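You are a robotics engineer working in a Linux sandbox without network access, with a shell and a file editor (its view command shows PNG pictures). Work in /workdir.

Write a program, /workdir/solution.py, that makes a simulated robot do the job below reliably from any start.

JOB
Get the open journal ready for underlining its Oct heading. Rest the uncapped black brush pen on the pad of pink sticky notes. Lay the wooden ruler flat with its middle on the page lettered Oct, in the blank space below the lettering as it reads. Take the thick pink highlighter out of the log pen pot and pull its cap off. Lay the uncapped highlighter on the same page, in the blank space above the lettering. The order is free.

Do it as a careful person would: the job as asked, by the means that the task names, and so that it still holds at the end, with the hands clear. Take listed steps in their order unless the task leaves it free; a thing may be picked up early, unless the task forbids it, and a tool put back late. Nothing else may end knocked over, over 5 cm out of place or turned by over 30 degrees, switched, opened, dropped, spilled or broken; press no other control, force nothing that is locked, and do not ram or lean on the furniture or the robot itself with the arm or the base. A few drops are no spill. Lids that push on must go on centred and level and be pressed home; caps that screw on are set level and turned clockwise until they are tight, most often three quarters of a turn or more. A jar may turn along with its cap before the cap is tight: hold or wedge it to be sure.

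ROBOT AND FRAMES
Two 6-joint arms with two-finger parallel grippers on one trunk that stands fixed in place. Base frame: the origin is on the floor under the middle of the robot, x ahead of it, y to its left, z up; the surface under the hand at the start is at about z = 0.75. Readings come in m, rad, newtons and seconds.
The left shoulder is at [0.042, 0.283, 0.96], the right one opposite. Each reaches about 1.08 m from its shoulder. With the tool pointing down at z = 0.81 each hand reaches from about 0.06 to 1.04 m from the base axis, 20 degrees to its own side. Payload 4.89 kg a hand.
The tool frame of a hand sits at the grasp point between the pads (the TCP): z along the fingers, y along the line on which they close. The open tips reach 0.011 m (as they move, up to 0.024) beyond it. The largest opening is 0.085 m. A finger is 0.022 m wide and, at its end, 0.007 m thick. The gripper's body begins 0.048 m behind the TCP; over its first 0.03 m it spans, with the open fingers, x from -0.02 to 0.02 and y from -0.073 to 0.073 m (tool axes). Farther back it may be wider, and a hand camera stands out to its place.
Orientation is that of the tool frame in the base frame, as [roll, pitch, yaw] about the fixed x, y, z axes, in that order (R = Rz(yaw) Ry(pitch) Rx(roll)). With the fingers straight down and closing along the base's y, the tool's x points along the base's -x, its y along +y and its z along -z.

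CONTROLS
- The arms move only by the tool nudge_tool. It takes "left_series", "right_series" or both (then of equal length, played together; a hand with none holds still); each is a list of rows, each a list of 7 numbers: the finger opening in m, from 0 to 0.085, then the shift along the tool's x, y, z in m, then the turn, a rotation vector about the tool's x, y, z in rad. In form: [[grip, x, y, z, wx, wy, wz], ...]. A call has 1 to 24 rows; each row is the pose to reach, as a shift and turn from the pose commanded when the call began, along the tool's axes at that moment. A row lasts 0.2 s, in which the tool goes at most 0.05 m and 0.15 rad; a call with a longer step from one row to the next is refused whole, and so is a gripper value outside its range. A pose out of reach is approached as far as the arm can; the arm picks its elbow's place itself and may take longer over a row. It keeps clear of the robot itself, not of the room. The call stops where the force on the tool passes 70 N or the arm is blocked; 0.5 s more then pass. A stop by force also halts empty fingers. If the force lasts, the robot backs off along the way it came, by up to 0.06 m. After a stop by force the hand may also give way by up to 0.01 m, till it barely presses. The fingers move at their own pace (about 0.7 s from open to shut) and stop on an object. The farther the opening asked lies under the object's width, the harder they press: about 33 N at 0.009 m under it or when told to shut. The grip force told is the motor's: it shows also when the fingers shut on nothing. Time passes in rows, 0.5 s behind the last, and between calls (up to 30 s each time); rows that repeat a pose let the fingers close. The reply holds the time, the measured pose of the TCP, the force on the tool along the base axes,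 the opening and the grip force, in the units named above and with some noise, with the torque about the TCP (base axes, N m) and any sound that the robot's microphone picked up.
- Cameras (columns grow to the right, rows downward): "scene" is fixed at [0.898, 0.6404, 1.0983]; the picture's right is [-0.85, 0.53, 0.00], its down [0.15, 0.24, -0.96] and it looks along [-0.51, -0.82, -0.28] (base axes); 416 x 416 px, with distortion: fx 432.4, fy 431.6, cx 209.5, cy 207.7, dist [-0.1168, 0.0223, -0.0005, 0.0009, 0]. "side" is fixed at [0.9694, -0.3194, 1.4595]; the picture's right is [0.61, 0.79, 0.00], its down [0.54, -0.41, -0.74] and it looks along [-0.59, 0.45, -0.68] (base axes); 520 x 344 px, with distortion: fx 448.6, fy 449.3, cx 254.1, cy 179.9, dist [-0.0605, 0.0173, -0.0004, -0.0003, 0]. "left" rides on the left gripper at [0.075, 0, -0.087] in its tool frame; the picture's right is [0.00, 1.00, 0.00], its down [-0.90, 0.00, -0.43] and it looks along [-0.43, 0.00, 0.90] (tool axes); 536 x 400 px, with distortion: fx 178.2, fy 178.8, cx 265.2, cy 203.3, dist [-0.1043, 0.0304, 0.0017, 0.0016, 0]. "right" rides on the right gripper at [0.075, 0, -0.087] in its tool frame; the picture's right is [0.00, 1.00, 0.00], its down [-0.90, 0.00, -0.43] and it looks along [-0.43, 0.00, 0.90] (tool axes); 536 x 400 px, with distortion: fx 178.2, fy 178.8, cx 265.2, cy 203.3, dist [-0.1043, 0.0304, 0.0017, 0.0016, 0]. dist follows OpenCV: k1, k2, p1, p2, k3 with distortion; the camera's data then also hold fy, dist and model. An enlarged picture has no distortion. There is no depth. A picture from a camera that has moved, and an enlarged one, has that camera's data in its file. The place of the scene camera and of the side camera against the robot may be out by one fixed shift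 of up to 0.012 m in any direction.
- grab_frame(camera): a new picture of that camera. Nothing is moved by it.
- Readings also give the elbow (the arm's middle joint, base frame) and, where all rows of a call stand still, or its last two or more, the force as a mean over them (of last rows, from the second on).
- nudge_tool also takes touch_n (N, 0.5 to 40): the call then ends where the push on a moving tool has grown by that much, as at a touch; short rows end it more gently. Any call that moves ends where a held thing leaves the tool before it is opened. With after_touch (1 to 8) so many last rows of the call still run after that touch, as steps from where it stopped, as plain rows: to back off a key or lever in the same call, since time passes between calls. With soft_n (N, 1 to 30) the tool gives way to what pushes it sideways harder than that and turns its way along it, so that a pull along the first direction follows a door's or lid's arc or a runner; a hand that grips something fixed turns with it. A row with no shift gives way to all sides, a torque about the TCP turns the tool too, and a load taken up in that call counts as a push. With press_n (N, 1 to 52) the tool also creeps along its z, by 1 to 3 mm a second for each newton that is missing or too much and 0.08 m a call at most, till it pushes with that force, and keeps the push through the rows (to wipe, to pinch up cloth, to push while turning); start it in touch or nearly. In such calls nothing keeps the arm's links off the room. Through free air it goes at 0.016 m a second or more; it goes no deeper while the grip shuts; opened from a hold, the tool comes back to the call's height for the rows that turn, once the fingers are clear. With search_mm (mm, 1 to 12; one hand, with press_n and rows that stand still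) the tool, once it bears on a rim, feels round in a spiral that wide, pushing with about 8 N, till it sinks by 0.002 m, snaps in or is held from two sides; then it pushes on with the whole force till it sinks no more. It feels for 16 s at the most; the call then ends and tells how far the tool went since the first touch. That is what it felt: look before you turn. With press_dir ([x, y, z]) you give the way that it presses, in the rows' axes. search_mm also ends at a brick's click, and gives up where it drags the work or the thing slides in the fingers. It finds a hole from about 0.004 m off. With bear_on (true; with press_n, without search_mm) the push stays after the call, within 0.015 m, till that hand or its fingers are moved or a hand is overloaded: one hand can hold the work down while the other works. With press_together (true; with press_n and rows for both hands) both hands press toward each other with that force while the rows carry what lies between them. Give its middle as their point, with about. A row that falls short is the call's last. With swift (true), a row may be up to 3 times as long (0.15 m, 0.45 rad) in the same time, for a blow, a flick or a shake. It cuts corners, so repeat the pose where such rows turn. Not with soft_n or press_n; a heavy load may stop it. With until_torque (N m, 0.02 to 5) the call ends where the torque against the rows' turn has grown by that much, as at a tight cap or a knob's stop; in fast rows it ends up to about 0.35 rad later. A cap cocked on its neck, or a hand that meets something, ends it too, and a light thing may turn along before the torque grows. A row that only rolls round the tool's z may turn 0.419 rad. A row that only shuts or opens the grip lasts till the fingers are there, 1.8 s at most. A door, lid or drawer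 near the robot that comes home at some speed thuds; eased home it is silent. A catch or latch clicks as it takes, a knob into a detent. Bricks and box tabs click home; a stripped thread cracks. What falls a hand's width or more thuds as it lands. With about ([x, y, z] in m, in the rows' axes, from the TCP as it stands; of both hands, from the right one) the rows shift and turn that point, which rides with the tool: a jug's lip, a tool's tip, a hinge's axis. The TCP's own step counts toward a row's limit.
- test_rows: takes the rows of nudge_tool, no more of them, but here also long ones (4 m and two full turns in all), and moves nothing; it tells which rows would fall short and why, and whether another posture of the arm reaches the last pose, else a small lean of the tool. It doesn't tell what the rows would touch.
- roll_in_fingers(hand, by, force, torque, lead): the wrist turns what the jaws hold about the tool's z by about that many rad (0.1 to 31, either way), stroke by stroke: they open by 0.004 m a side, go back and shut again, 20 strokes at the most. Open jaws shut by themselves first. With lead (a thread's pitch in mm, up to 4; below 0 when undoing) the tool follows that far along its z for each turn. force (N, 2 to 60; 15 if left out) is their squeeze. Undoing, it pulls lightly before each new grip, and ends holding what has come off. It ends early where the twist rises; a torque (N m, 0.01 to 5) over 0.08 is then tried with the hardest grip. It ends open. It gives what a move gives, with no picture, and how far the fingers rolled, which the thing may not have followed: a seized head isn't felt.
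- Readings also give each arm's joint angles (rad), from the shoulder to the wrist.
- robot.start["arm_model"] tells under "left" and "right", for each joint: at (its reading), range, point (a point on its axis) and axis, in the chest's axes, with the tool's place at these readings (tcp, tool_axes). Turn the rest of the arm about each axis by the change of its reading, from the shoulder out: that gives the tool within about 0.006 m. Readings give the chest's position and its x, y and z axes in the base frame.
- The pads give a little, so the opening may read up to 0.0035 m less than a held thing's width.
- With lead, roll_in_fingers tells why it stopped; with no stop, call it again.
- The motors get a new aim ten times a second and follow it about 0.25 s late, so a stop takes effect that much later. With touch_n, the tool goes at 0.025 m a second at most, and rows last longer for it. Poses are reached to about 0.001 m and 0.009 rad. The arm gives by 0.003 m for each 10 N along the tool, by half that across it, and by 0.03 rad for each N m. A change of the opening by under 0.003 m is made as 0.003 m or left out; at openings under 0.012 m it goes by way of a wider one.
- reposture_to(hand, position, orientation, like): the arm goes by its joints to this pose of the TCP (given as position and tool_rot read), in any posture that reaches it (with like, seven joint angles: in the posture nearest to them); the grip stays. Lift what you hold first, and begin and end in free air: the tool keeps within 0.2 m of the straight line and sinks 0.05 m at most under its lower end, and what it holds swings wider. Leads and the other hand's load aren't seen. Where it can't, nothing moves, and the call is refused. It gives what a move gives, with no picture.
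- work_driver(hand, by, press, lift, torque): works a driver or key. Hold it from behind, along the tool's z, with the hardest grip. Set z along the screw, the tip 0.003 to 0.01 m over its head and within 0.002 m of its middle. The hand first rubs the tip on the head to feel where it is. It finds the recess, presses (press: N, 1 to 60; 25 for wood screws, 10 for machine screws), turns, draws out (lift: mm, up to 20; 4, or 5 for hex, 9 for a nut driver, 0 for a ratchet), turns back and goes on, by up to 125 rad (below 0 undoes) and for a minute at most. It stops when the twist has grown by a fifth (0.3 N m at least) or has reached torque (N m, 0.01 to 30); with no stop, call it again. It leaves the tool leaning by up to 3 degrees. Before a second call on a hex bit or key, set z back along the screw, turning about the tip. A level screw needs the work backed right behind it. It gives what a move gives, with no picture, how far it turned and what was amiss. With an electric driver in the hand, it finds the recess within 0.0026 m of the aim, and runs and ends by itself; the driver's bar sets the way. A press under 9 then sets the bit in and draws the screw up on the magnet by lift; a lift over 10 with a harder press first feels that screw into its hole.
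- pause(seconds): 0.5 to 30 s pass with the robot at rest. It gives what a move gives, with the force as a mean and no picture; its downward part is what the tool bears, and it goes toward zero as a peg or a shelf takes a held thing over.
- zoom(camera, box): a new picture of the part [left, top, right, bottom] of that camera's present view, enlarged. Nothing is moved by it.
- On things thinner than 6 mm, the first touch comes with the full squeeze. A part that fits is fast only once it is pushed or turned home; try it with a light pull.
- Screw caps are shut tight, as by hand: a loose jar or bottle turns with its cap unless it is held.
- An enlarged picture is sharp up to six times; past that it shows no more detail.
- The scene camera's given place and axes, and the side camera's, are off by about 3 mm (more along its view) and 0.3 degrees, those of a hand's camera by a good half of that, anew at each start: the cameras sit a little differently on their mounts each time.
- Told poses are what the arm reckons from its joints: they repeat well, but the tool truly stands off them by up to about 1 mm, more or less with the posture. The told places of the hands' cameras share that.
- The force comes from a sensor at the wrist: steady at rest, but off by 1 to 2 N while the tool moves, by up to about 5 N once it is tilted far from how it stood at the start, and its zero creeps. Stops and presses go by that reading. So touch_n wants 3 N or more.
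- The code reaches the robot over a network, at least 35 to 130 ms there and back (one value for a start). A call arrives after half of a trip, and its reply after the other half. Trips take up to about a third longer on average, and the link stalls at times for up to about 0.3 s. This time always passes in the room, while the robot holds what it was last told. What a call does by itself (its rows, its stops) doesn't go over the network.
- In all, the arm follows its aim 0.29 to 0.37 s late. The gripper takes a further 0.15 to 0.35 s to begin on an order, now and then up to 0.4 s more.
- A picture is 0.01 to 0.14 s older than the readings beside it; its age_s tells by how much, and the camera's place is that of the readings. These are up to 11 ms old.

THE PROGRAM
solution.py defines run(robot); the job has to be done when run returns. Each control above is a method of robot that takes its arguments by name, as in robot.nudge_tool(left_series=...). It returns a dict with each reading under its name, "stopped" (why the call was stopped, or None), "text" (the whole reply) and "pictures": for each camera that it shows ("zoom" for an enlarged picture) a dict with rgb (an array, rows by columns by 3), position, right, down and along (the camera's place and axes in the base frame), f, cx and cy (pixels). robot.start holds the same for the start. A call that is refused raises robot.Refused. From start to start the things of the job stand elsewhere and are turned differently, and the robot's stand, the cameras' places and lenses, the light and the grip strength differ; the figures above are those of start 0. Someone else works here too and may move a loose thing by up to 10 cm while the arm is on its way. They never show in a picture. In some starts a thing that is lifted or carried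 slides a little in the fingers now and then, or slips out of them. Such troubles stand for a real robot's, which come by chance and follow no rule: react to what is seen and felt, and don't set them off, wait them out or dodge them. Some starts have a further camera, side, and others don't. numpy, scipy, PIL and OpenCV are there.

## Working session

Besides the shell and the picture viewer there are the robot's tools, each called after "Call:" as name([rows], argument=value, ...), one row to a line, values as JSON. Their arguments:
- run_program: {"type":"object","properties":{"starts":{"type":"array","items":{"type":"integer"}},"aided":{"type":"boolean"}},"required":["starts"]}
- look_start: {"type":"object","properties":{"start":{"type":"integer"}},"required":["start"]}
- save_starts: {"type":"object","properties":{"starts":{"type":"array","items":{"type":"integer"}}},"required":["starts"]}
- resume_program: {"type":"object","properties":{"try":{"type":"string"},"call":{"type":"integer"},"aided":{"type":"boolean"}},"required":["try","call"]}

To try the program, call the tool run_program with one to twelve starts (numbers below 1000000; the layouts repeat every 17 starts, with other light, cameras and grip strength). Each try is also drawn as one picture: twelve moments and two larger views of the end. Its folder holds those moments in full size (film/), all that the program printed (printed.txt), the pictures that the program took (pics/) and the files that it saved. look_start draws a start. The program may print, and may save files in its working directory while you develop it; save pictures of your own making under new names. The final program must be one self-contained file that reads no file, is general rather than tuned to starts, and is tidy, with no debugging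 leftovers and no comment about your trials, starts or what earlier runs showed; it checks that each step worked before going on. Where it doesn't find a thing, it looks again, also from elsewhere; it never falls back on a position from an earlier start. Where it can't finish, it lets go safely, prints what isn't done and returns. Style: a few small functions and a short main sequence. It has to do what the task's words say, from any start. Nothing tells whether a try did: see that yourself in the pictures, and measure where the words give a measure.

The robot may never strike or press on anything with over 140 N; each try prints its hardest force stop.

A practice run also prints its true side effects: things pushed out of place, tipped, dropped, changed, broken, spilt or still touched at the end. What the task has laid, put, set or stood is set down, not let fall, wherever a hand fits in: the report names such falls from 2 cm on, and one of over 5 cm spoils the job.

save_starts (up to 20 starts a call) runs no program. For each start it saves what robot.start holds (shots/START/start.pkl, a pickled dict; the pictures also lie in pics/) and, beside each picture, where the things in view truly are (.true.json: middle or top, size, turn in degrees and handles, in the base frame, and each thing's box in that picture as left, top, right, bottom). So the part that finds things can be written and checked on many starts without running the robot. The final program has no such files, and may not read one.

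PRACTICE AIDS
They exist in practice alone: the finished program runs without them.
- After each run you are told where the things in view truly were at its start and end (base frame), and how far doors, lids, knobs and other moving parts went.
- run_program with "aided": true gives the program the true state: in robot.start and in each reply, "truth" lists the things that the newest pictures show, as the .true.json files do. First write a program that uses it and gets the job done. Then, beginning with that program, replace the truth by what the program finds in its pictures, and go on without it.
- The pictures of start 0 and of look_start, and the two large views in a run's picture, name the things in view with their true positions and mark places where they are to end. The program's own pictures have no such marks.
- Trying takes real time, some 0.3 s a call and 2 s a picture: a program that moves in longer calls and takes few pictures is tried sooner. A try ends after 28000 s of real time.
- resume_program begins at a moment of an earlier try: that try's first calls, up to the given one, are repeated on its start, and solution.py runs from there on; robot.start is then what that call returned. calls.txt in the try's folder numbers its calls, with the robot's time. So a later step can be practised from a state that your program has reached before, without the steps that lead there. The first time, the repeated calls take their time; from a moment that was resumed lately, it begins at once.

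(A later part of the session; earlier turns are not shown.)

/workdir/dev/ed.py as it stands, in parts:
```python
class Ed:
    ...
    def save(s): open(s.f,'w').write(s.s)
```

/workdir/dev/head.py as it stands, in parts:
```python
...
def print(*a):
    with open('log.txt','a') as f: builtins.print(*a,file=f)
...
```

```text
truly, at the start (base frame, m): purple-ink brush pen middle [0.628, -0.008, 0.761], turned -1.0 degrees; sticky notes middle [0.331, -0.365, 0.755], turned -14.0 degrees; ruler middle [0.367, 0.351, 0.751], turned 119.0 degrees; october page foot space top [0.592, 0.08, 0.757], turned -90.0 degrees; pink highlighter middle [0.73, -0.023, 0.818], turned 77.0 degrees; october page heading space top [0.728, 0.08, 0.757], turned -90.0 degrees; thermal printer design dial middle [0.679, -0.402, 0.807], turned to -0.0 degrees (shut -45.0, open 45.0); print key middle [0.677, -0.43, 0.802], slid to -0.0 (shut 0.0, open 0.002); thermal printer lid middle [0.749, -0.43, 0.805], turned to -0.0 degrees (shut 0.0, open 105.0); thermal printer middle [0.692, -0.43, 0.778], turned -90.0 degrees; pencil middle [0.61, -0.25, 0.754], turned -12.0 degrees; macaron sticker middle [0.612, 0.329, 0.759], turned -91.0 degrees; sticker sheet fold middle [0.622, 0.363, 0.758], turned to 1.7 degrees (shut 0.0, open 70.0); sticker book cover middle [0.62, 0.345, 0.757], turned to -0.0 degrees (shut 0.0, open 175.0); ice cream sticker middle [0.667, 0.335, 0.758], turned -94.0 degrees; cheesecake sticker middle [0.607, 0.368, 0.759], turned -94.0 degrees
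truly, at the end (base frame, m): purple-ink brush pen middle [0.332, -0.362, 0.765], turned -1.0 degrees; sticky notes middle [0.331, -0.365, 0.755], turned -14.0 degrees; ruler middle [0.593, 0.056, 0.759], turned 90.0 degrees; october page foot space top [0.592, 0.08, 0.757], turned -90.0 degrees; pink highlighter middle [0.729, 0.081, 0.765], turned 180.0 degrees; october page heading space top [0.728, 0.08, 0.757], turned -90.0 degrees; washi tape roll middle [0.585, 0.468, 0.757], turned -20.0 degrees; sticker pack end flap middle [0.585, 0.366, 0.759], turned to -0.0 degrees (shut 0.0, open 178.0); gold tassel middle [0.553, 0.345, 0.751], turned -70.0 degrees; cherry sticker middle [0.586, 0.356, 0.758], turned -94.0 degrees; sticker sheet fold middle [0.591, 0.365, 0.758], turned to 0.9 degrees (shut 0.0, open 70.0); cupcake sticker middle [0.608, 0.398, 0.759], turned -94.0 degrees; thermal printer design dial middle [0.679, -0.402, 0.807], turned to -0.0 degrees (shut -45.0, open 45.0); cheesecake sticker middle [0.607, 0.368, 0.759], turned -94.0 degrees; orange star sticker middle [0.611, 0.527, 0.75], turned -97.0 degrees; sticker sheet fold middle [0.622, 0.363, 0.758], turned to 1.7 degrees (shut 0.0, open 70.0)
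truly, parts that move: thermal printer design dial turns from -45 (shut) to 45 (open) degrees: -0 at the start, -0 to -0 on the way, -0 at the end; print key slides from 0 (shut) to 2 (open) mm: -0 at the start, -0 to -0 on the way, -0 at the end; thermal printer lid turns from 0 (shut) to 105 (open) degrees: -0 at the start, -0 to -0 on the way, -0 at the end; sticker sheet fold turns from 0 (shut) to 70 (open) degrees: 1.7 at the start, 0.9 to 1.7 on the way, 1.7 at the end; sticker book cover turns from 0 (shut) to 175 (open) degrees: -0 at the start, -0 to -0 on the way, -0 at the end; tracker page fold turns from 0 (shut) to 60 (open) degrees: -0.6 at the start, -0.6 to -0.6 on the way, -0.6 at the end; tracker page fold turns from 0 (shut) to 60 (open) degrees: 0 at the start, 0 to 0 on the way, 0 at the end; tracker page fold turns from 0 (shut) to 60 (open) degrees: 0.8 at the start, 0.8 to 0.8 on the way, 0.8 at the end
Done.

start 123: the program ran to its end; ended at 228 s after 127 calls; force stops 0; side effects: none; picture: runs/030_start123/film.png
truly, at the start (base frame, m): purple-ink brush pen middle [0.578, -0.008, 0.761], turned -1.0 degrees; sticky notes middle [0.401, -0.338, 0.755], turned 132.0 degrees; ruler middle [0.407, 0.141, 0.751], turned 86.0 degrees; october page foot space top [0.542, 0.08, 0.757], turned -90.0 degrees; pink highlighter middle [0.68, -0.022, 0.818], turned 77.0 degrees; october page heading space top [0.678, 0.08, 0.757], turned -90.0 degrees; ringed planet sticker middle [0.7, 0.246, 0.762], turned -90.0 degrees; earth sticker middle [0.625, 0.246, 0.762], turned -90.0 degrees; tracker page fold middle [0.606, 0.231, 0.763], turned to 0.8 degrees (shut 0.0, open 60.0); tracker page fold middle [0.606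, 0.272, 0.759], turned to 0.9 degrees (shut 0.0, open 60.0); ice lolly sticker middle [0.682, 0.355, 0.755], turned -88.0 degrees; tracker page fold middle [0.606, 0.191, 0.766], turned to -0.6 degrees (shut 0.0, open 60.0); sticker sheet fold middle [0.69, 0.355, 0.754], turned to -0.8 degrees (shut 0.0, open 70.0); sticker sheet fold middle [0.662, 0.357, 0.756], turned to -2.3 degrees (shut 0.0, open 70.0); ice cream sticker middle [0.617, 0.335, 0.758], turned -94.0 degrees; journal cover middle [0.605, 0.223, 0.753], turned to -0.0 degrees (shut 179.0, open 0.0)
truly, at the end (base frame, m): purple-ink brush pen middle [0.404, -0.336, 0.765], turned -1.0 degrees; sticky notes middle [0.401, -0.338, 0.755], turned 132.0 degrees; ruler middle [0.545, 0.055, 0.759], turned 89.0 degrees; october page foot space top [0.542, 0.08, 0.757], turned -90.0 degrees; pink highlighter middle [0.681, 0.082, 0.765], turned -180.0 degrees; october page heading space top [0.678, 0.08, 0.757], turned -90.0 degrees; thermal printer power switch middle [0.625, -0.449, 0.805], slid to 0.0 (shut 0.0, open 0.01); washi tape roll middle [0.535, 0.468, 0.757], turned -20.0 degrees; print key middle [0.627, -0.43, 0.802], slid to -0.0 (shut 0.0, open 0.002); thermal printer design dial middle [0.629, -0.402, 0.807], turned to -0.0 degrees (shut -45.0, open 45.0); sticker pack end flap middle [0.535, 0.366, 0.759], turned to -0.0 degrees (shut 0.0, open 178.0); cupcake sticker middle [0.558, 0.398, 0.759], turned -94.0 degrees; sticker sheet fold middle [0.541, 0.365, 0.758], turned to 0.9 degrees (shut 0.0, open 70.0); cherry sticker middle [0.536, 0.356, 0.758], turned -94.0 degrees; gold tassel middle [0.503, 0.345, 0.751], turned -70.0 degrees; cheesecake sticker middle [0.557, 0.368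, 0.759], turned -94.0 degrees
truly, parts that move: tracker page fold turns from 0 (shut) to 60 (open) degrees: 0.8 at the start, 0.8 to 0.9 on the way, 0.9 at the end; tracker page fold turns from 0 (shut) to 60 (open) degrees: 0.9 at the start, 0.9 to 0.9 on the way, 0.9 at the end; tracker page fold turns from 0 (shut) to 60 (open) degrees: -0.6 at the start, -0.6 to -0.6 on the way, -0.6 at the end; sticker sheet fold turns from 0 (shut) to 70 (open) degrees: -0.8 at the start, -0.8 to -0.8 on the way, -0.8 at the end; sticker sheet fold turns from 0 (shut) to 70 (open) degrees: -2.3 at the start, -2.3 to -2.3 on the way, -2.3 at the end; journal cover turns from 179 (shut) to 0 (open) degrees: -0 at the start, -0 to -0 on the way, -0 at the end; tracker page fold turns from 0 (shut) to 60 (open) degrees: 0 at the start, 0 to 0 on the way, 0 at the end; tracker page turns from 0 (shut) to 124 (open) degrees: -0.3 at the start, -29.3 to -0.3 on the way, -22.9 at the end
Done.

start 124: the program ran to its end; ended at 238 s after 129 calls; force stops 0; side effects: none; picture: runs/030_start124/film.png
truly, at the start (base frame, m): purple-ink brush pen middle [0.678, 0.042, 0.761], turned -1.0 degrees; sticky notes middle [0.343, -0.089, 0.755], turned 112.0 degrees; ruler middle [0.47, 0.119, 0.751], turned 55.0 degrees; october page foot space top [0.642, 0.13, 0.757], turned -90.0 degrees; pink highlighter middle [0.78, 0.027, 0.818], turned 77.0 degrees; october page heading space top [0.778, 0.13, 0.757], turned -90.0 degrees; tracker page fold middle [0.706, 0.322, 0.759], turned to 0.9 degrees (shut 0.0, open 60.0); earth sticker middle [0.725, 0.296, 0.762], turned -90.0 degrees; macaron sticker middle [0.662, 0.379, 0.759], turned -91.0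 degrees; tracker page fold middle [0.706, 0.281, 0.763], turned to 0.8 degrees (shut 0.0, open 60.0); ice cream sticker middle [0.717, 0.385, 0.758], turned -94.0 degrees; sticker book cover middle [0.67, 0.395, 0.757], turned to -0.0 degrees (shut 0.0, open 175.0); clear sticker sheet middle [0.718, 0.41, 0.758], turned -94.0 degrees; sticker sheet fold middle [0.672, 0.413, 0.758], turned to 1.7 degrees (shut 0.0, open 70.0); sticker book middle [0.67, 0.395, 0.753], turned -94.0 degrees; sticker pack middle [0.732, 0.41, 0.755], turned -94.0 degrees
truly, at the end (base frame, m): purple-ink brush pen middle [0.346, -0.093, 0.765], turned -116.0 degrees; sticky notes middle [0.343, -0.089, 0.755], turned 112.0 degrees; ruler middle [0.642, 0.104, 0.759], turned 90.0 degrees; october page foot space top [0.642, 0.13, 0.757], turned -90.0 degrees; pink highlighter middle [0.78, 0.116, 0.765], turned -179.0 degrees; october page heading space top [0.778, 0.13, 0.757], turned -90.0 degrees; gold tassel middle [0.603, 0.395, 0.751], turned -70.0 degrees; sticker pack end flap middle [0.635, 0.416, 0.759], turned to -0.0 degrees (shut 0.0, open 178.0); sticker sheet fold middle [0.641, 0.415, 0.758], turned to 0.9 degrees (shut 0.0, open 70.0); washi tape roll middle [0.635, 0.518, 0.757], turned -20.0 degrees; cupcake sticker middle [0.658, 0.448, 0.759], turned -94.0 degrees; cheesecake sticker middle [0.657, 0.418, 0.759], turned -94.0 degrees; macaron sticker middle [0.662, 0.379, 0.759], turned -91.0 degrees; sticker sheet fold middle [0.672, 0.413, 0.758], turned to 1.7 degrees (shut 0.0, open 70.0); sticker book cover middle [0.67, 0.395, 0.757], turned to -0.0 degrees (shut 0.0, open 175.0); sticker book middle [0.67, 0.395, 0.753], turned -94.0 degrees
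truly, parts that move: tracker page fold turns from 0 (shut) to 60 (open) degrees: 0.9 at the start, 0.9 to 0.9 on the way, 0.9 at the end; tracker page fold turns from 0 (shut) to 60 (open) degrees: 0.8 at the start, 0.8 to 0.8 on the way, 0.8 at the end; sticker book cover turns from 0 (shut) to 175 (open) degrees: -0 at the start, -0 to -0 on the way, -0 at the end; sticker sheet fold turns from 0 (shut) to 70 (open) degrees: 1.7 at the start, 0.9 to 1.7 on the way, 0.9 at the end; tracker page fold turns from 0 (shut) to 60 (open) degrees: 0 at the start, 0 to 0 on the way, 0 at the end; tracker page fold turns from 0 (shut) to 60 (open) degrees: -0.6 at the start, -0.6 to -0.6 on the way, -0.6 at the end; tracker page turns from 0 (shut) to 124 (open) degrees: -0.3 at the start, -29.5 to -0.3 on the way, -25.3 at the end; thermal printer design dial turns from -45 (shut) to 45 (open) degrees: -0 at the start, -0 to -0 on the way, -0 at the end
Done.

start 125: the program ran to its end; ended at 299 s after 169 calls; force stops 0; side effects: none; picture: runs/030_start125/film.png
truly, at the start (base frame, m): purple-ink brush pen middle [0.628, -0.008, 0.761], turned -1.0 degrees; sticky notes middle [0.333, -0.18, 0.755], turned -140.0 degrees; ruler middle [0.43, 0.084, 0.751], turned -89.0 degrees; october page foot space top [0.592, 0.08, 0.757], turned -90.0 degrees; pink highlighter middle [0.73, -0.023, 0.818], turned 77.0 degrees; october page heading space top [0.728, 0.08, 0.757], turned -90.0 degrees; thermal printer design dial middle [0.679, -0.402, 0.807], turned to -0.0 degrees (shut -45.0, open 45.0); pencil middle [0.61, -0.25, 0.754], turned -12.0 degrees; print key middle [0.677, -0.43, 0.802], slid to -0.0 (shut 0.0, open 0.002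); purple pen cap middle [0.601, -0.162, 0.755], turned 32.0 degrees; macaron sticker middle [0.612, 0.329, 0.759], turned -91.0 degrees; sticker sheet fold middle [0.622, 0.363, 0.758], turned to 1.7 degrees (shut 0.0, open 70.0); sticker book cover middle [0.62, 0.345, 0.757], turned to -0.0 degrees (shut 0.0, open 175.0); cheesecake sticker middle [0.607, 0.368, 0.759], turned -94.0 degrees; sticker pack end flap middle [0.585, 0.366, 0.759], turned to -0.0 degrees (shut 0.0, open 178.0); sticker sheet fold middle [0.591, 0.365, 0.758], turned to 0.9 degrees (shut 0.0, open 70.0)
truly, at the end (base frame, m): purple-ink brush pen middle [0.333, -0.177, 0.765], turned -2.0 degrees; sticky notes middle [0.333, -0.18, 0.755], turned -140.0 degrees; ruler middle [0.594, 0.054, 0.759], turned -91.0 degrees; october page foot space top [0.592, 0.08, 0.757], turned -90.0 degrees; pink highlighter middle [0.73, 0.082, 0.765], turned 0.0 degrees; october page heading space top [0.728, 0.08, 0.757], turned -90.0 degrees; washi tape roll middle [0.585, 0.468, 0.757], turned -20.0 degrees; sticker pack end flap middle [0.585, 0.366, 0.759], turned to -0.0 degrees (shut 0.0, open 178.0); gold tassel middle [0.553, 0.345, 0.751], turned -70.0 degrees; cherry sticker middle [0.586, 0.356, 0.758], turned -94.0 degrees; sticker sheet fold middle [0.591, 0.365, 0.758], turned to 0.9 degrees (shut 0.0, open 70.0); cupcake sticker middle [0.608, 0.398, 0.759], turned -94.0 degrees; cheesecake sticker middle [0.607, 0.368, 0.759], turned -94.0 degrees; thermal printer design dial middle [0.679, -0.402, 0.807], turned to -0.0 degrees (shut -45.0, open 45.0); orange star sticker middle [0.611, 0.527, 0.75], turned -97.0 degrees; sticker sheet fold middle [0.622, 0.363, 0.758], turned to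 1.7 degrees (shut 0.0, open 70.0)
truly, parts that move: thermal printer design dial turns from -45 (shut) to 45 (open) degrees: -0 at the start, -0 to -0 on the way, -0 at the end; print key slides from 0 (shut) to 2 (open) mm: -0 at the start, -0 to -0 on the way, -0 at the end; sticker sheet fold turns from 0 (shut) to 70 (open) degrees: 1.7 at the start, 1.7 to 1.7 on the way, 1.7 at the end; sticker book cover turns from 0 (shut) to 175 (open) degrees: -0 at the start, -0 to -0 on the way, -0 at the end; sticker pack end flap turns from 0 (shut) to 178 (open) degrees: -0 at the start, -0 to -0 on the way, -0 at the end; sticker sheet fold turns from 0 (shut) to 70 (open) degrees: 0.9 at the start, 0.9 to 0.9 on the way, 0.9 at the end; tracker page fold turns from 0 (shut) to 60 (open) degrees: -0.6 at the start, -0.6 to -0.6 on the way, -0.6 at the end; tracker page fold turns from 0 (shut) to 60 (open) degrees: 0 at the start, 0 to 0 on the way, 0 at the end
Done.

start 126: the program ran to its end; ended at 232 s after 129 calls; force stops 0; side effects: none; picture: runs/030_start126/film.png
truly, at the start (base frame, m): purple-ink brush pen middle [0.628, 0.042, 0.761], turned -1.0 degrees; sticky notes middle [0.384, -0.28, 0.755], turned 175.0 degrees; ruler middle [0.402, 0.128, 0.751], turned -113.0 degrees; october page foot space top [0.592, 0.13, 0.757], turned -90.0 degrees; pink highlighter middle [0.73, 0.027, 0.818], turned 77.0 degrees; october page heading space top [0.728, 0.13, 0.757], turned -90.0 degrees; tracker page fold middle [0.656, 0.241, 0.766], turned to -0.6 degrees (shut 0.0, open 60.0); tracker page fold middle [0.656, 0.217, 0.764], turned to 0.0 degrees (shut 0.0, open 60.0); tracker page fold middle [0.656, 0.281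, 0.763], turned to 0.8 degrees (shut 0.0, open 60.0); tracker page middle [0.656, 0.205, 0.761], turned to -0.3 degrees (shut 0.0, open 124.0); striped planet sticker middle [0.571, 0.229, 0.766], turned -90.0 degrees; earth sticker middle [0.675, 0.296, 0.762], turned -90.0 degrees; coral sunburst sticker middle [0.569, 0.255, 0.766], turned -90.0 degrees; thermal printer design dial middle [0.679, -0.352, 0.807], turned to -0.0 degrees (shut -45.0, open 45.0); journal cover middle [0.655, 0.273, 0.753], turned to -0.0 degrees (shut 179.0, open 0.0); tracker page fold middle [0.656, 0.322, 0.759], turned to 0.9 degrees (shut 0.0, open 60.0)
truly, at the end (base frame, m): purple-ink brush pen middle [0.385, -0.277, 0.765], turned 0.0 degrees; sticky notes middle [0.384, -0.28, 0.755], turned 175.0 degrees; ruler middle [0.593, 0.106, 0.759], turned -90.0 degrees; october page foot space top [0.592, 0.13, 0.757], turned -90.0 degrees; pink highlighter middle [0.728, 0.131, 0.765], turned 180.0 degrees; october page heading space top [0.728, 0.13, 0.757], turned -90.0 degrees; gold tassel middle [0.553, 0.395, 0.751], turned -70.0 degrees; sticker pack end flap middle [0.585, 0.416, 0.759], turned to -0.0 degrees (shut 0.0, open 178.0); cherry sticker middle [0.586, 0.406, 0.758], turned -94.0 degrees; sticker sheet fold middle [0.591, 0.415, 0.758], turned to 0.9 degrees (shut 0.0, open 70.0); washi tape roll middle [0.585, 0.518, 0.757], turned -20.0 degrees; cupcake sticker middle [0.608, 0.448, 0.759], turned -94.0 degrees; cheesecake sticker middle [0.607, 0.418, 0.759], turned -94.0 degrees; macaron sticker middle [0.612, 0.379, 0.759], turned -91.0 degrees; sticker sheet fold middle [0.622, 0.413, 0.758], turned to 1.7 degrees (shut 0.0, open 70.0); sticker book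 cover middle [0.62, 0.395, 0.757], turned to -0.0 degrees (shut 0.0, open 175.0)
truly, parts that move: tracker page fold turns from 0 (shut) to 60 (open) degrees: -0.6 at the start, -0.6 to -0.6 on the way, -0.6 at the end; tracker page fold turns from 0 (shut) to 60 (open) degrees: 0 at the start, 0 to 0 on the way, 0 at the end; tracker page fold turns from 0 (shut) to 60 (open) degrees: 0.8 at the start, 0.8 to 0.8 on the way, 0.8 at the end; tracker page turns from 0 (shut) to 124 (open) degrees: -0.3 at the start, -27.9 to -0.3 on the way, -21.1 at the end; thermal printer design dial turns from -45 (shut) to 45 (open) degrees: -0 at the start, -0 to -0 on the way, -0 at the end; journal cover turns from 179 (shut) to 0 (open) degrees: -0 at the start, -0 to -0 on the way, -0 at the end; tracker page fold turns from 0 (shut) to 60 (open) degrees: 0.9 at the start, 0.9 to 0.9 on the way, 0.9 at the end; thermal printer lid turns from 0 (shut) to 105 (open) degrees: -0 at the start, -0 to -0 on the way, -0 at the end
Done.

start 127: the program ran to its end; ended at 230 s after 127 calls; force stops 0; side effects: none; picture: runs/030_start127/film.png
truly, at the start (base frame, m): purple-ink brush pen middle [0.628, -0.008, 0.761], turned -1.0 degrees; sticky notes middle [0.358, -0.04, 0.755], turned 114.0 degrees; ruler middle [0.392, 0.165, 0.751], turned -122.0 degrees; october page foot space top [0.592, 0.08, 0.757], turned -90.0 degrees; pink highlighter middle [0.73, -0.023, 0.818], turned 77.0 degrees; october page heading space top [0.728, 0.08, 0.757], turned -90.0 degrees; ice cream sticker middle [0.667, 0.335, 0.758], turned -94.0 degrees; tracker page fold middle [0.656, 0.272, 0.759], turned to 0.9 degrees (shut 0.0, open 60.0); earth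 sticker middle [0.675, 0.246, 0.762], turned -90.0 degrees; clear sticker sheet middle [0.668, 0.36, 0.758], turned -94.0 degrees; tracker page fold middle [0.656, 0.231, 0.763], turned to 0.8 degrees (shut 0.0, open 60.0); sticker pack middle [0.682, 0.36, 0.755], turned -94.0 degrees; macaron sticker middle [0.612, 0.329, 0.759], turned -91.0 degrees; sticker sheet fold middle [0.712, 0.357, 0.756], turned to -2.3 degrees (shut 0.0, open 70.0); sticker book cover middle [0.62, 0.345, 0.757], turned to -0.0 degrees (shut 0.0, open 175.0); sticker sheet fold middle [0.622, 0.363, 0.758], turned to 1.7 degrees (shut 0.0, open 70.0)
truly, at the end (base frame, m): purple-ink brush pen middle [0.36, -0.039, 0.765], turned -55.0 degrees; sticky notes middle [0.358, -0.04, 0.755], turned 114.0 degrees; ruler middle [0.588, 0.056, 0.759], turned -90.0 degrees; october page foot space top [0.592, 0.08, 0.757], turned -90.0 degrees; pink highlighter middle [0.724, 0.079, 0.765], turned 180.0 degrees; october page heading space top [0.728, 0.08, 0.757], turned -90.0 degrees; washi tape roll middle [0.585, 0.468, 0.757], turned -20.0 degrees; sticker pack end flap middle [0.585, 0.366, 0.759], turned to -0.0 degrees (shut 0.0, open 178.0); gold tassel middle [0.553, 0.345, 0.751], turned -70.0 degrees; sticker sheet fold middle [0.591, 0.365, 0.758], turned to 0.9 degrees (shut 0.0, open 70.0); cupcake sticker middle [0.608, 0.398, 0.759], turned -94.0 degrees; thermal printer design dial middle [0.679, -0.402, 0.807], turned to -0.0 degrees (shut -45.0, open 45.0); cheesecake sticker middle [0.607, 0.368, 0.759], turned -94.0 degrees; orange star sticker middle [0.611, 0.527, 0.75], turned -97.0 degrees; sticker sheet fold middle [0.622, 0.363, 0.758], turned to 1.7 degrees (shut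 0.0, open 70.0); macaron sticker middle [0.612, 0.329, 0.759], turned -91.0 degrees
truly, parts that move: tracker page fold turns from 0 (shut) to 60 (open) degrees: 0.9 at the start, 0.9 to 0.9 on the way, 0.9 at the end; tracker page fold turns from 0 (shut) to 60 (open) degrees: 0.8 at the start, 0.8 to 0.8 on the way, 0.8 at the end; sticker sheet fold turns from 0 (shut) to 70 (open) degrees: -2.3 at the start, -2.3 to -2.3 on the way, -2.3 at the end; sticker book cover turns from 0 (shut) to 175 (open) degrees: -0 at the start, -0 to -0 on the way, -0 at the end; sticker sheet fold turns from 0 (shut) to 70 (open) degrees: 1.7 at the start, 1.7 to 1.7 on the way, 1.7 at the end; tracker page fold turns from 0 (shut) to 60 (open) degrees: -0.6 at the start, -0.6 to -0.6 on the way, -0.6 at the end; tracker page fold turns from 0 (shut) to 60 (open) degrees: 0 at the start, 0 to 0 on the way, 0 at the end; tracker page turns from 0 (shut) to 124 (open) degrees: -0.3 at the start, -33.4 to -0.3 on the way, -26.1 at the end
Done.

start 128: the program ran to its end; ended at 232 s after 129 calls; force stops 0; side effects: none; picture: runs/030_start128/film.png
truly, at the start (base frame, m): purple-ink brush pen middle [0.628, -0.008, 0.761], turned -1.0 degrees; sticky notes middle [0.321, -0.242, 0.755], turned -126.0 degrees; ruler middle [0.364, 0.31, 0.751], turned 50.0 degrees; october page foot space top [0.592, 0.08, 0.757], turned -90.0 degrees; pink highlighter middle [0.73, -0.023, 0.818], turned 77.0 degrees; october page heading space top [0.728, 0.08, 0.757], turned -90.0 degrees; pink highlighter cap middle [0.725, -0.015, 0.866], turned 77.0 degrees; purple pen cap middle [0.601, -0.162, 0.755], turned 32.0 degrees; pencil middle [0.61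, -0.25, 0.754], turned -12.0 degrees; ice cream sticker middle [0.667, 0.335, 0.758], turned -94.0 degrees; clear sticker sheet middle [0.668, 0.36, 0.758], turned -94.0 degrees; macaron sticker middle [0.612, 0.329, 0.759], turned -91.0 degrees; tracker page fold middle [0.656, 0.272, 0.759], turned to 0.9 degrees (shut 0.0, open 60.0); sticker pack middle [0.682, 0.36, 0.755], turned -94.0 degrees; sticker sheet fold middle [0.622, 0.363, 0.758], turned to 1.7 degrees (shut 0.0, open 70.0); log pen pot middle [0.748, -0.052, 0.782], turned -90.0 degrees
truly, at the end (base frame, m): purple-ink brush pen middle [0.323, -0.24, 0.765], turned -1.0 degrees; sticky notes middle [0.321, -0.242, 0.755], turned -126.0 degrees; ruler middle [0.589, 0.057, 0.759], turned 90.0 degrees; october page foot space top [0.592, 0.08, 0.757], turned -90.0 degrees; pink highlighter middle [0.726, 0.079, 0.765], turned 180.0 degrees; october page heading space top [0.728, 0.08, 0.757], turned -90.0 degrees; washi tape roll middle [0.585, 0.468, 0.757], turned -20.0 degrees; sticker pack end flap middle [0.585, 0.366, 0.759], turned to -0.0 degrees (shut 0.0, open 178.0); gold tassel middle [0.553, 0.345, 0.751], turned -70.0 degrees; cherry sticker middle [0.586, 0.356, 0.758], turned -94.0 degrees; sticker sheet fold middle [0.591, 0.365, 0.758], turned to 0.9 degrees (shut 0.0, open 70.0); cupcake sticker middle [0.608, 0.398, 0.759], turned -94.0 degrees; thermal printer design dial middle [0.679, -0.402, 0.807], turned to -0.0 degrees (shut -45.0, open 45.0); cheesecake sticker middle [0.607, 0.368, 0.759], turned -94.0 degrees; orange star sticker middle [0.611, 0.527, 0.75], turned -97.0 degrees; sticker sheet fold middle [0.622, 0.363, 0.758], turned to 1.7 degrees (shut 0.0,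 open 70.0)
truly, parts that move: tracker page fold turns from 0 (shut) to 60 (open) degrees: 0.9 at the start, 0 to 10.4 on the way, 10.4 at the end; sticker sheet fold turns from 0 (shut) to 70 (open) degrees: 1.7 at the start, 0.9 to 1.7 on the way, 0.9 at the end; tracker page fold turns from 0 (shut) to 60 (open) degrees: -0.6 at the start, -0.6 to -0.6 on the way, -0.6 at the end; tracker page fold turns from 0 (shut) to 60 (open) degrees: 0 at the start, 0 to 0 on the way, 0 at the end; tracker page fold turns from 0 (shut) to 60 (open) degrees: 0.8 at the start, 0.8 to 0.8 on the way, 0.8 at the end; tracker page turns from 0 (shut) to 124 (open) degrees: -0.3 at the start, -26.1 to -0.3 on the way, -24.7 at the end; journal cover turns from 179 (shut) to 0 (open) degrees: -0 at the start, -0 to -0 on the way, -0 at the end; thermal printer design dial turns from -45 (shut) to 45 (open) degrees: -0 at the start, -0 to -0 on the way, -0 at the end
Done.

start 129: the program ran to its end; ended at 303 s after 169 calls; force stops 0; side effects: none; picture: runs/030_start129/film.png
truly, at the start (base frame, m): purple-ink brush pen middle [0.678, -0.058, 0.761], turned -1.0 degrees; sticky notes middle [0.501, -0.14, 0.755], turned -104.0 degrees; ruler middle [0.41, 0.175, 0.751], turned 150.0 degrees; october page foot space top [0.642, 0.03, 0.757], turned -90.0 degrees; pink highlighter middle [0.78, -0.073, 0.818], turned 77.0 degrees; october page heading space top [0.778, 0.03, 0.757], turned -90.0 degrees; striped planet sticker middle [0.621, 0.129, 0.766], turned -90.0 degrees; gold tassel middle [0.603, 0.295, 0.751], turned -70.0 degrees; tracker page fold middle [0.706, 0.141, 0.766], turned to -0.6 degrees (shut 0.0, open 60.0);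 tracker page fold middle [0.706, 0.181, 0.763], turned to 0.8 degrees (shut 0.0, open 60.0); tracker page fold middle [0.706, 0.117, 0.764], turned to 0.0 degrees (shut 0.0, open 60.0); macaron sticker middle [0.662, 0.279, 0.759], turned -91.0 degrees; tracker page middle [0.706, 0.105, 0.761], turned to -0.3 degrees (shut 0.0, open 124.0); journal cover middle [0.705, 0.173, 0.753], turned to -0.0 degrees (shut 179.0, open 0.0); tracker page fold middle [0.706, 0.222, 0.759], turned to 0.9 degrees (shut 0.0, open 60.0); sticker pack end flap middle [0.635, 0.316, 0.759], turned to -0.0 degrees (shut 0.0, open 178.0)
truly, at the end (base frame, m): purple-ink brush pen middle [0.501, -0.136, 0.765], turned 0.0 degrees; sticky notes middle [0.501, -0.14, 0.755], turned -104.0 degrees; ruler middle [0.646, 0.003, 0.76], turned 90.0 degrees; october page foot space top [0.642, 0.03, 0.757], turned -90.0 degrees; pink highlighter middle [0.782, 0.018, 0.765], turned 180.0 degrees; october page heading space top [0.778, 0.03, 0.757], turned -90.0 degrees; washi tape roll middle [0.635, 0.418, 0.757], turned -20.0 degrees; orange star sticker middle [0.661, 0.477, 0.75], turned -97.0 degrees; sticker pack end flap middle [0.635, 0.316, 0.759], turned to -0.0 degrees (shut 0.0, open 178.0); gold tassel middle [0.603, 0.295, 0.751], turned -70.0 degrees; cupcake sticker middle [0.658, 0.348, 0.759], turned -94.0 degrees; sticker sheet fold middle [0.641, 0.315, 0.758], turned to 0.9 degrees (shut 0.0, open 70.0); cherry sticker middle [0.636, 0.306, 0.758], turned -94.0 degrees; thermal printer design dial middle [0.729, -0.452, 0.807], turned to -0.0 degrees (shut -45.0, open 45.0); goals card middle [0.62, 0.615, 0.75], turned -85.0 degrees; cheesecake sticker middle [0.657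, 0.318, 0.759], turned -94.0 degrees
truly, parts that move: tracker page fold turns from 0 (shut) to 60 (open) degrees: -0.6 at the start, -0.6 to -0.6 on the way, -0.6 at the end; tracker page fold turns from 0 (shut) to 60 (open) degrees: 0.8 at the start, 0.8 to 0.8 on the way, 0.8 at the end; tracker page fold turns from 0 (shut) to 60 (open) degrees: 0 at the start, 0 to 0 on the way, 0 at the end; tracker page turns from 0 (shut) to 124 (open) degrees: -0.3 at the start, -18.9 to -0.3 on the way, -16 at the end; journal cover turns from 179 (shut) to 0 (open) degrees: -0 at the start, -0 to -0 on the way, -0 at the end; tracker page fold turns from 0 (shut) to 60 (open) degrees: 0.9 at the start, 0.9 to 0.9 on the way, 0.9 at the end; sticker pack end flap turns from 0 (shut) to 178 (open) degrees: -0 at the start, -0 to -0 on the way, -0 at the end; sticker sheet fold turns from 0 (shut) to 70 (open) degrees: 0.9 at the start, 0.9 to 0.9 on the way, 0.9 at the end
Done.

start 130: the program ran to its end; ended at 239 s after 129 calls; force stops 0; side effects: none; picture: runs/030_start130/film.png
truly, at the start (base frame, m): purple-ink brush pen middle [0.628, -0.008, 0.761], turned -1.0 degrees; sticky notes middle [0.325, -0.313, 0.755], turned -78.0 degrees; ruler middle [0.375, 0.098, 0.751], turned 128.0 degrees; october page foot space top [0.592, 0.08, 0.757], turned -90.0 degrees; pink highlighter middle [0.73, -0.023, 0.818], turned 77.0 degrees; october page heading space top [0.728, 0.08, 0.757], turned -90.0 degrees; macaron sticker middle [0.612, 0.329, 0.759], turned -91.0 degrees; tracker page fold middle [0.656, 0.272, 0.759], turned to 0.9 degrees (shut 0.0, open 60.0); tracker page fold middle [0.656, 0.231, 0.763], turned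 to 0.8 degrees (shut 0.0, open 60.0); earth sticker middle [0.675, 0.246, 0.762], turned -90.0 degrees; ice cream sticker middle [0.667, 0.335, 0.758], turned -94.0 degrees; sticker book cover middle [0.62, 0.345, 0.757], turned to -0.0 degrees (shut 0.0, open 175.0); sticker sheet fold middle [0.622, 0.363, 0.758], turned to 1.7 degrees (shut 0.0, open 70.0); cheesecake sticker middle [0.607, 0.368, 0.759], turned -94.0 degrees; clear sticker sheet middle [0.668, 0.36, 0.758], turned -94.0 degrees; sticker book middle [0.62, 0.345, 0.753], turned -94.0 degrees
truly, at the end (base frame, m): purple-ink brush pen middle [0.32, -0.312, 0.765], turned -1.0 degrees; sticky notes middle [0.325, -0.313, 0.755], turned -78.0 degrees; ruler middle [0.59, 0.054, 0.759], turned 90.0 degrees; october page foot space top [0.592, 0.08, 0.757], turned -90.0 degrees; pink highlighter middle [0.73, 0.065, 0.765], turned 0.0 degrees; october page heading space top [0.728, 0.08, 0.757], turned -90.0 degrees; washi tape roll middle [0.585, 0.468, 0.757], turned -20.0 degrees; sticker pack end flap middle [0.585, 0.366, 0.759], turned to -0.0 degrees (shut 0.0, open 178.0); gold tassel middle [0.553, 0.345, 0.751], turned -70.0 degrees; cherry sticker middle [0.586, 0.356, 0.758], turned -94.0 degrees; sticker sheet fold middle [0.591, 0.365, 0.758], turned to 0.9 degrees (shut 0.0, open 70.0); cupcake sticker middle [0.608, 0.398, 0.759], turned -94.0 degrees; thermal printer design dial middle [0.679, -0.402, 0.807], turned to -0.0 degrees (shut -45.0, open 45.0); cheesecake sticker middle [0.607, 0.368, 0.759], turned -94.0 degrees; sticker sheet fold middle [0.622, 0.363, 0.758], turned to 1.7 degrees (shut 0.0, open 70.0); macaron sticker middle [0.612, 0.329, 0.759], turned -91.0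 degrees
truly, parts that move: tracker page fold turns from 0 (shut) to 60 (open) degrees: 0.9 at the start, 0.9 to 0.9 on the way, 0.9 at the end; tracker page fold turns from 0 (shut) to 60 (open) degrees: 0.8 at the start, 0.8 to 0.8 on the way, 0.8 at the end; sticker book cover turns from 0 (shut) to 175 (open) degrees: -0 at the start, -0 to -0 on the way, -0 at the end; sticker sheet fold turns from 0 (shut) to 70 (open) degrees: 1.7 at the start, 0.9 to 1.7 on the way, 0.9 at the end; tracker page fold turns from 0 (shut) to 60 (open) degrees: -0.6 at the start, -0.6 to -0.6 on the way, -0.6 at the end; tracker page fold turns from 0 (shut) to 60 (open) degrees: 0 at the start, 0 to 0 on the way, 0 at the end; tracker page turns from 0 (shut) to 124 (open) degrees: -0.3 at the start, -29.7 to -0.3 on the way, -20.9 at the end; thermal printer design dial turns from -45 (shut) to 45 (open) degrees: -0 at the start, -0 to -0 on the way, -0 at the end
Done.
```

```bash
cd /workdir; cmp solution.py runs/030_start130/solution.py && cmp solution.py dev/main.py && echo same; python3 - <<'E'
import glob,os
from PIL import Image, ImageDraw
num=lambda p:int(os.path.basename(p).split('_')[0])
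def z(s): return sorted(glob.glob(f'runs/030_start{s}/pics/*_zoom.png'),key=num)
def sheet(items,cols,w,out):
    h=int(w*0.735); m=Image.new('RGB',(cols*w,-(-len(items)//cols)*h))
    for k,(f,t) in enumerate(items):
        i=Image.open(f).convert('RGB').rotate(180).resize((w,h)); d=ImageDraw.Draw(i); d.rectangle((0,0,60,13),fill='black'); d.text((2,1),t,fill='white')
        m.paste(i,(k%cols*w,k//cols*h))
    m.save(out)
sheet([(z(s)[-4],str(s)) for s in range(119,131)],4,440,'/tmp/ends.png')
for s in (121,125,129):
    sheet([(f,f'{s} {num(f)}') for f in z(s)[:-8]],6,290,f'/tmp/seq{s}.png')
for s in (122,121,125,129):
    out=[];n=0
    for l in open(f'runs/030_start{s}/calls.txt'):
        c=l.split()[-1]
        if c=='nudge_tool': n+=1
        else: out.append(f'{n or ""}{"Z" if c=="zoom" else "g"}'); n=0
    print(s,' '.join(out))
E
```

```text
same
122 1g g 1g g 1Z 1Z 1Z 3g 15Z 1Z 1Z 1Z 1Z 3g 17Z 1Z 1Z 1g g 1Z 2g 8g 22Z 1Z 1Z 1Z 1Z 1Z 1Z 1Z 1Z 1Z 1Z 1Z
121 1g g 1g g 1Z 1Z 1Z 3g 14Z 1Z 1Z 1Z 1Z 3g 12Z 1Z 1Z 3g 2Z 1Z 1Z 3g 17Z 1Z 1Z 1Z 1g g 1Z 2g 8g 23Z 1Z 1Z 1Z 1Z 1Z 1Z 1Z 1Z 1Z 1Z 1Z
125 1g g 1g g 1Z 1Z 1Z 3g 14Z 1Z 1Z 1Z 1Z 3g 11Z 1Z 3g 12Z 1Z 1Z 3g 17Z 1Z 1Z 1Z 1g g 1Z 2g 7g 23Z 1Z 1Z 1Z 1Z 1Z 1Z 1Z 1Z 1Z 1Z 1Z
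129 1g g 1g g 1Z 1Z 1Z 3g 14Z 1Z 1Z 1Z 1Z 3g 11Z 1Z 3g 13Z 1Z 3g 18Z 1Z 1Z 1Z 1g g 1Z 2g 7g 23Z 1Z 1Z 1Z 1Z 1Z 1Z 1Z 1Z 1Z 1Z 1Z
```

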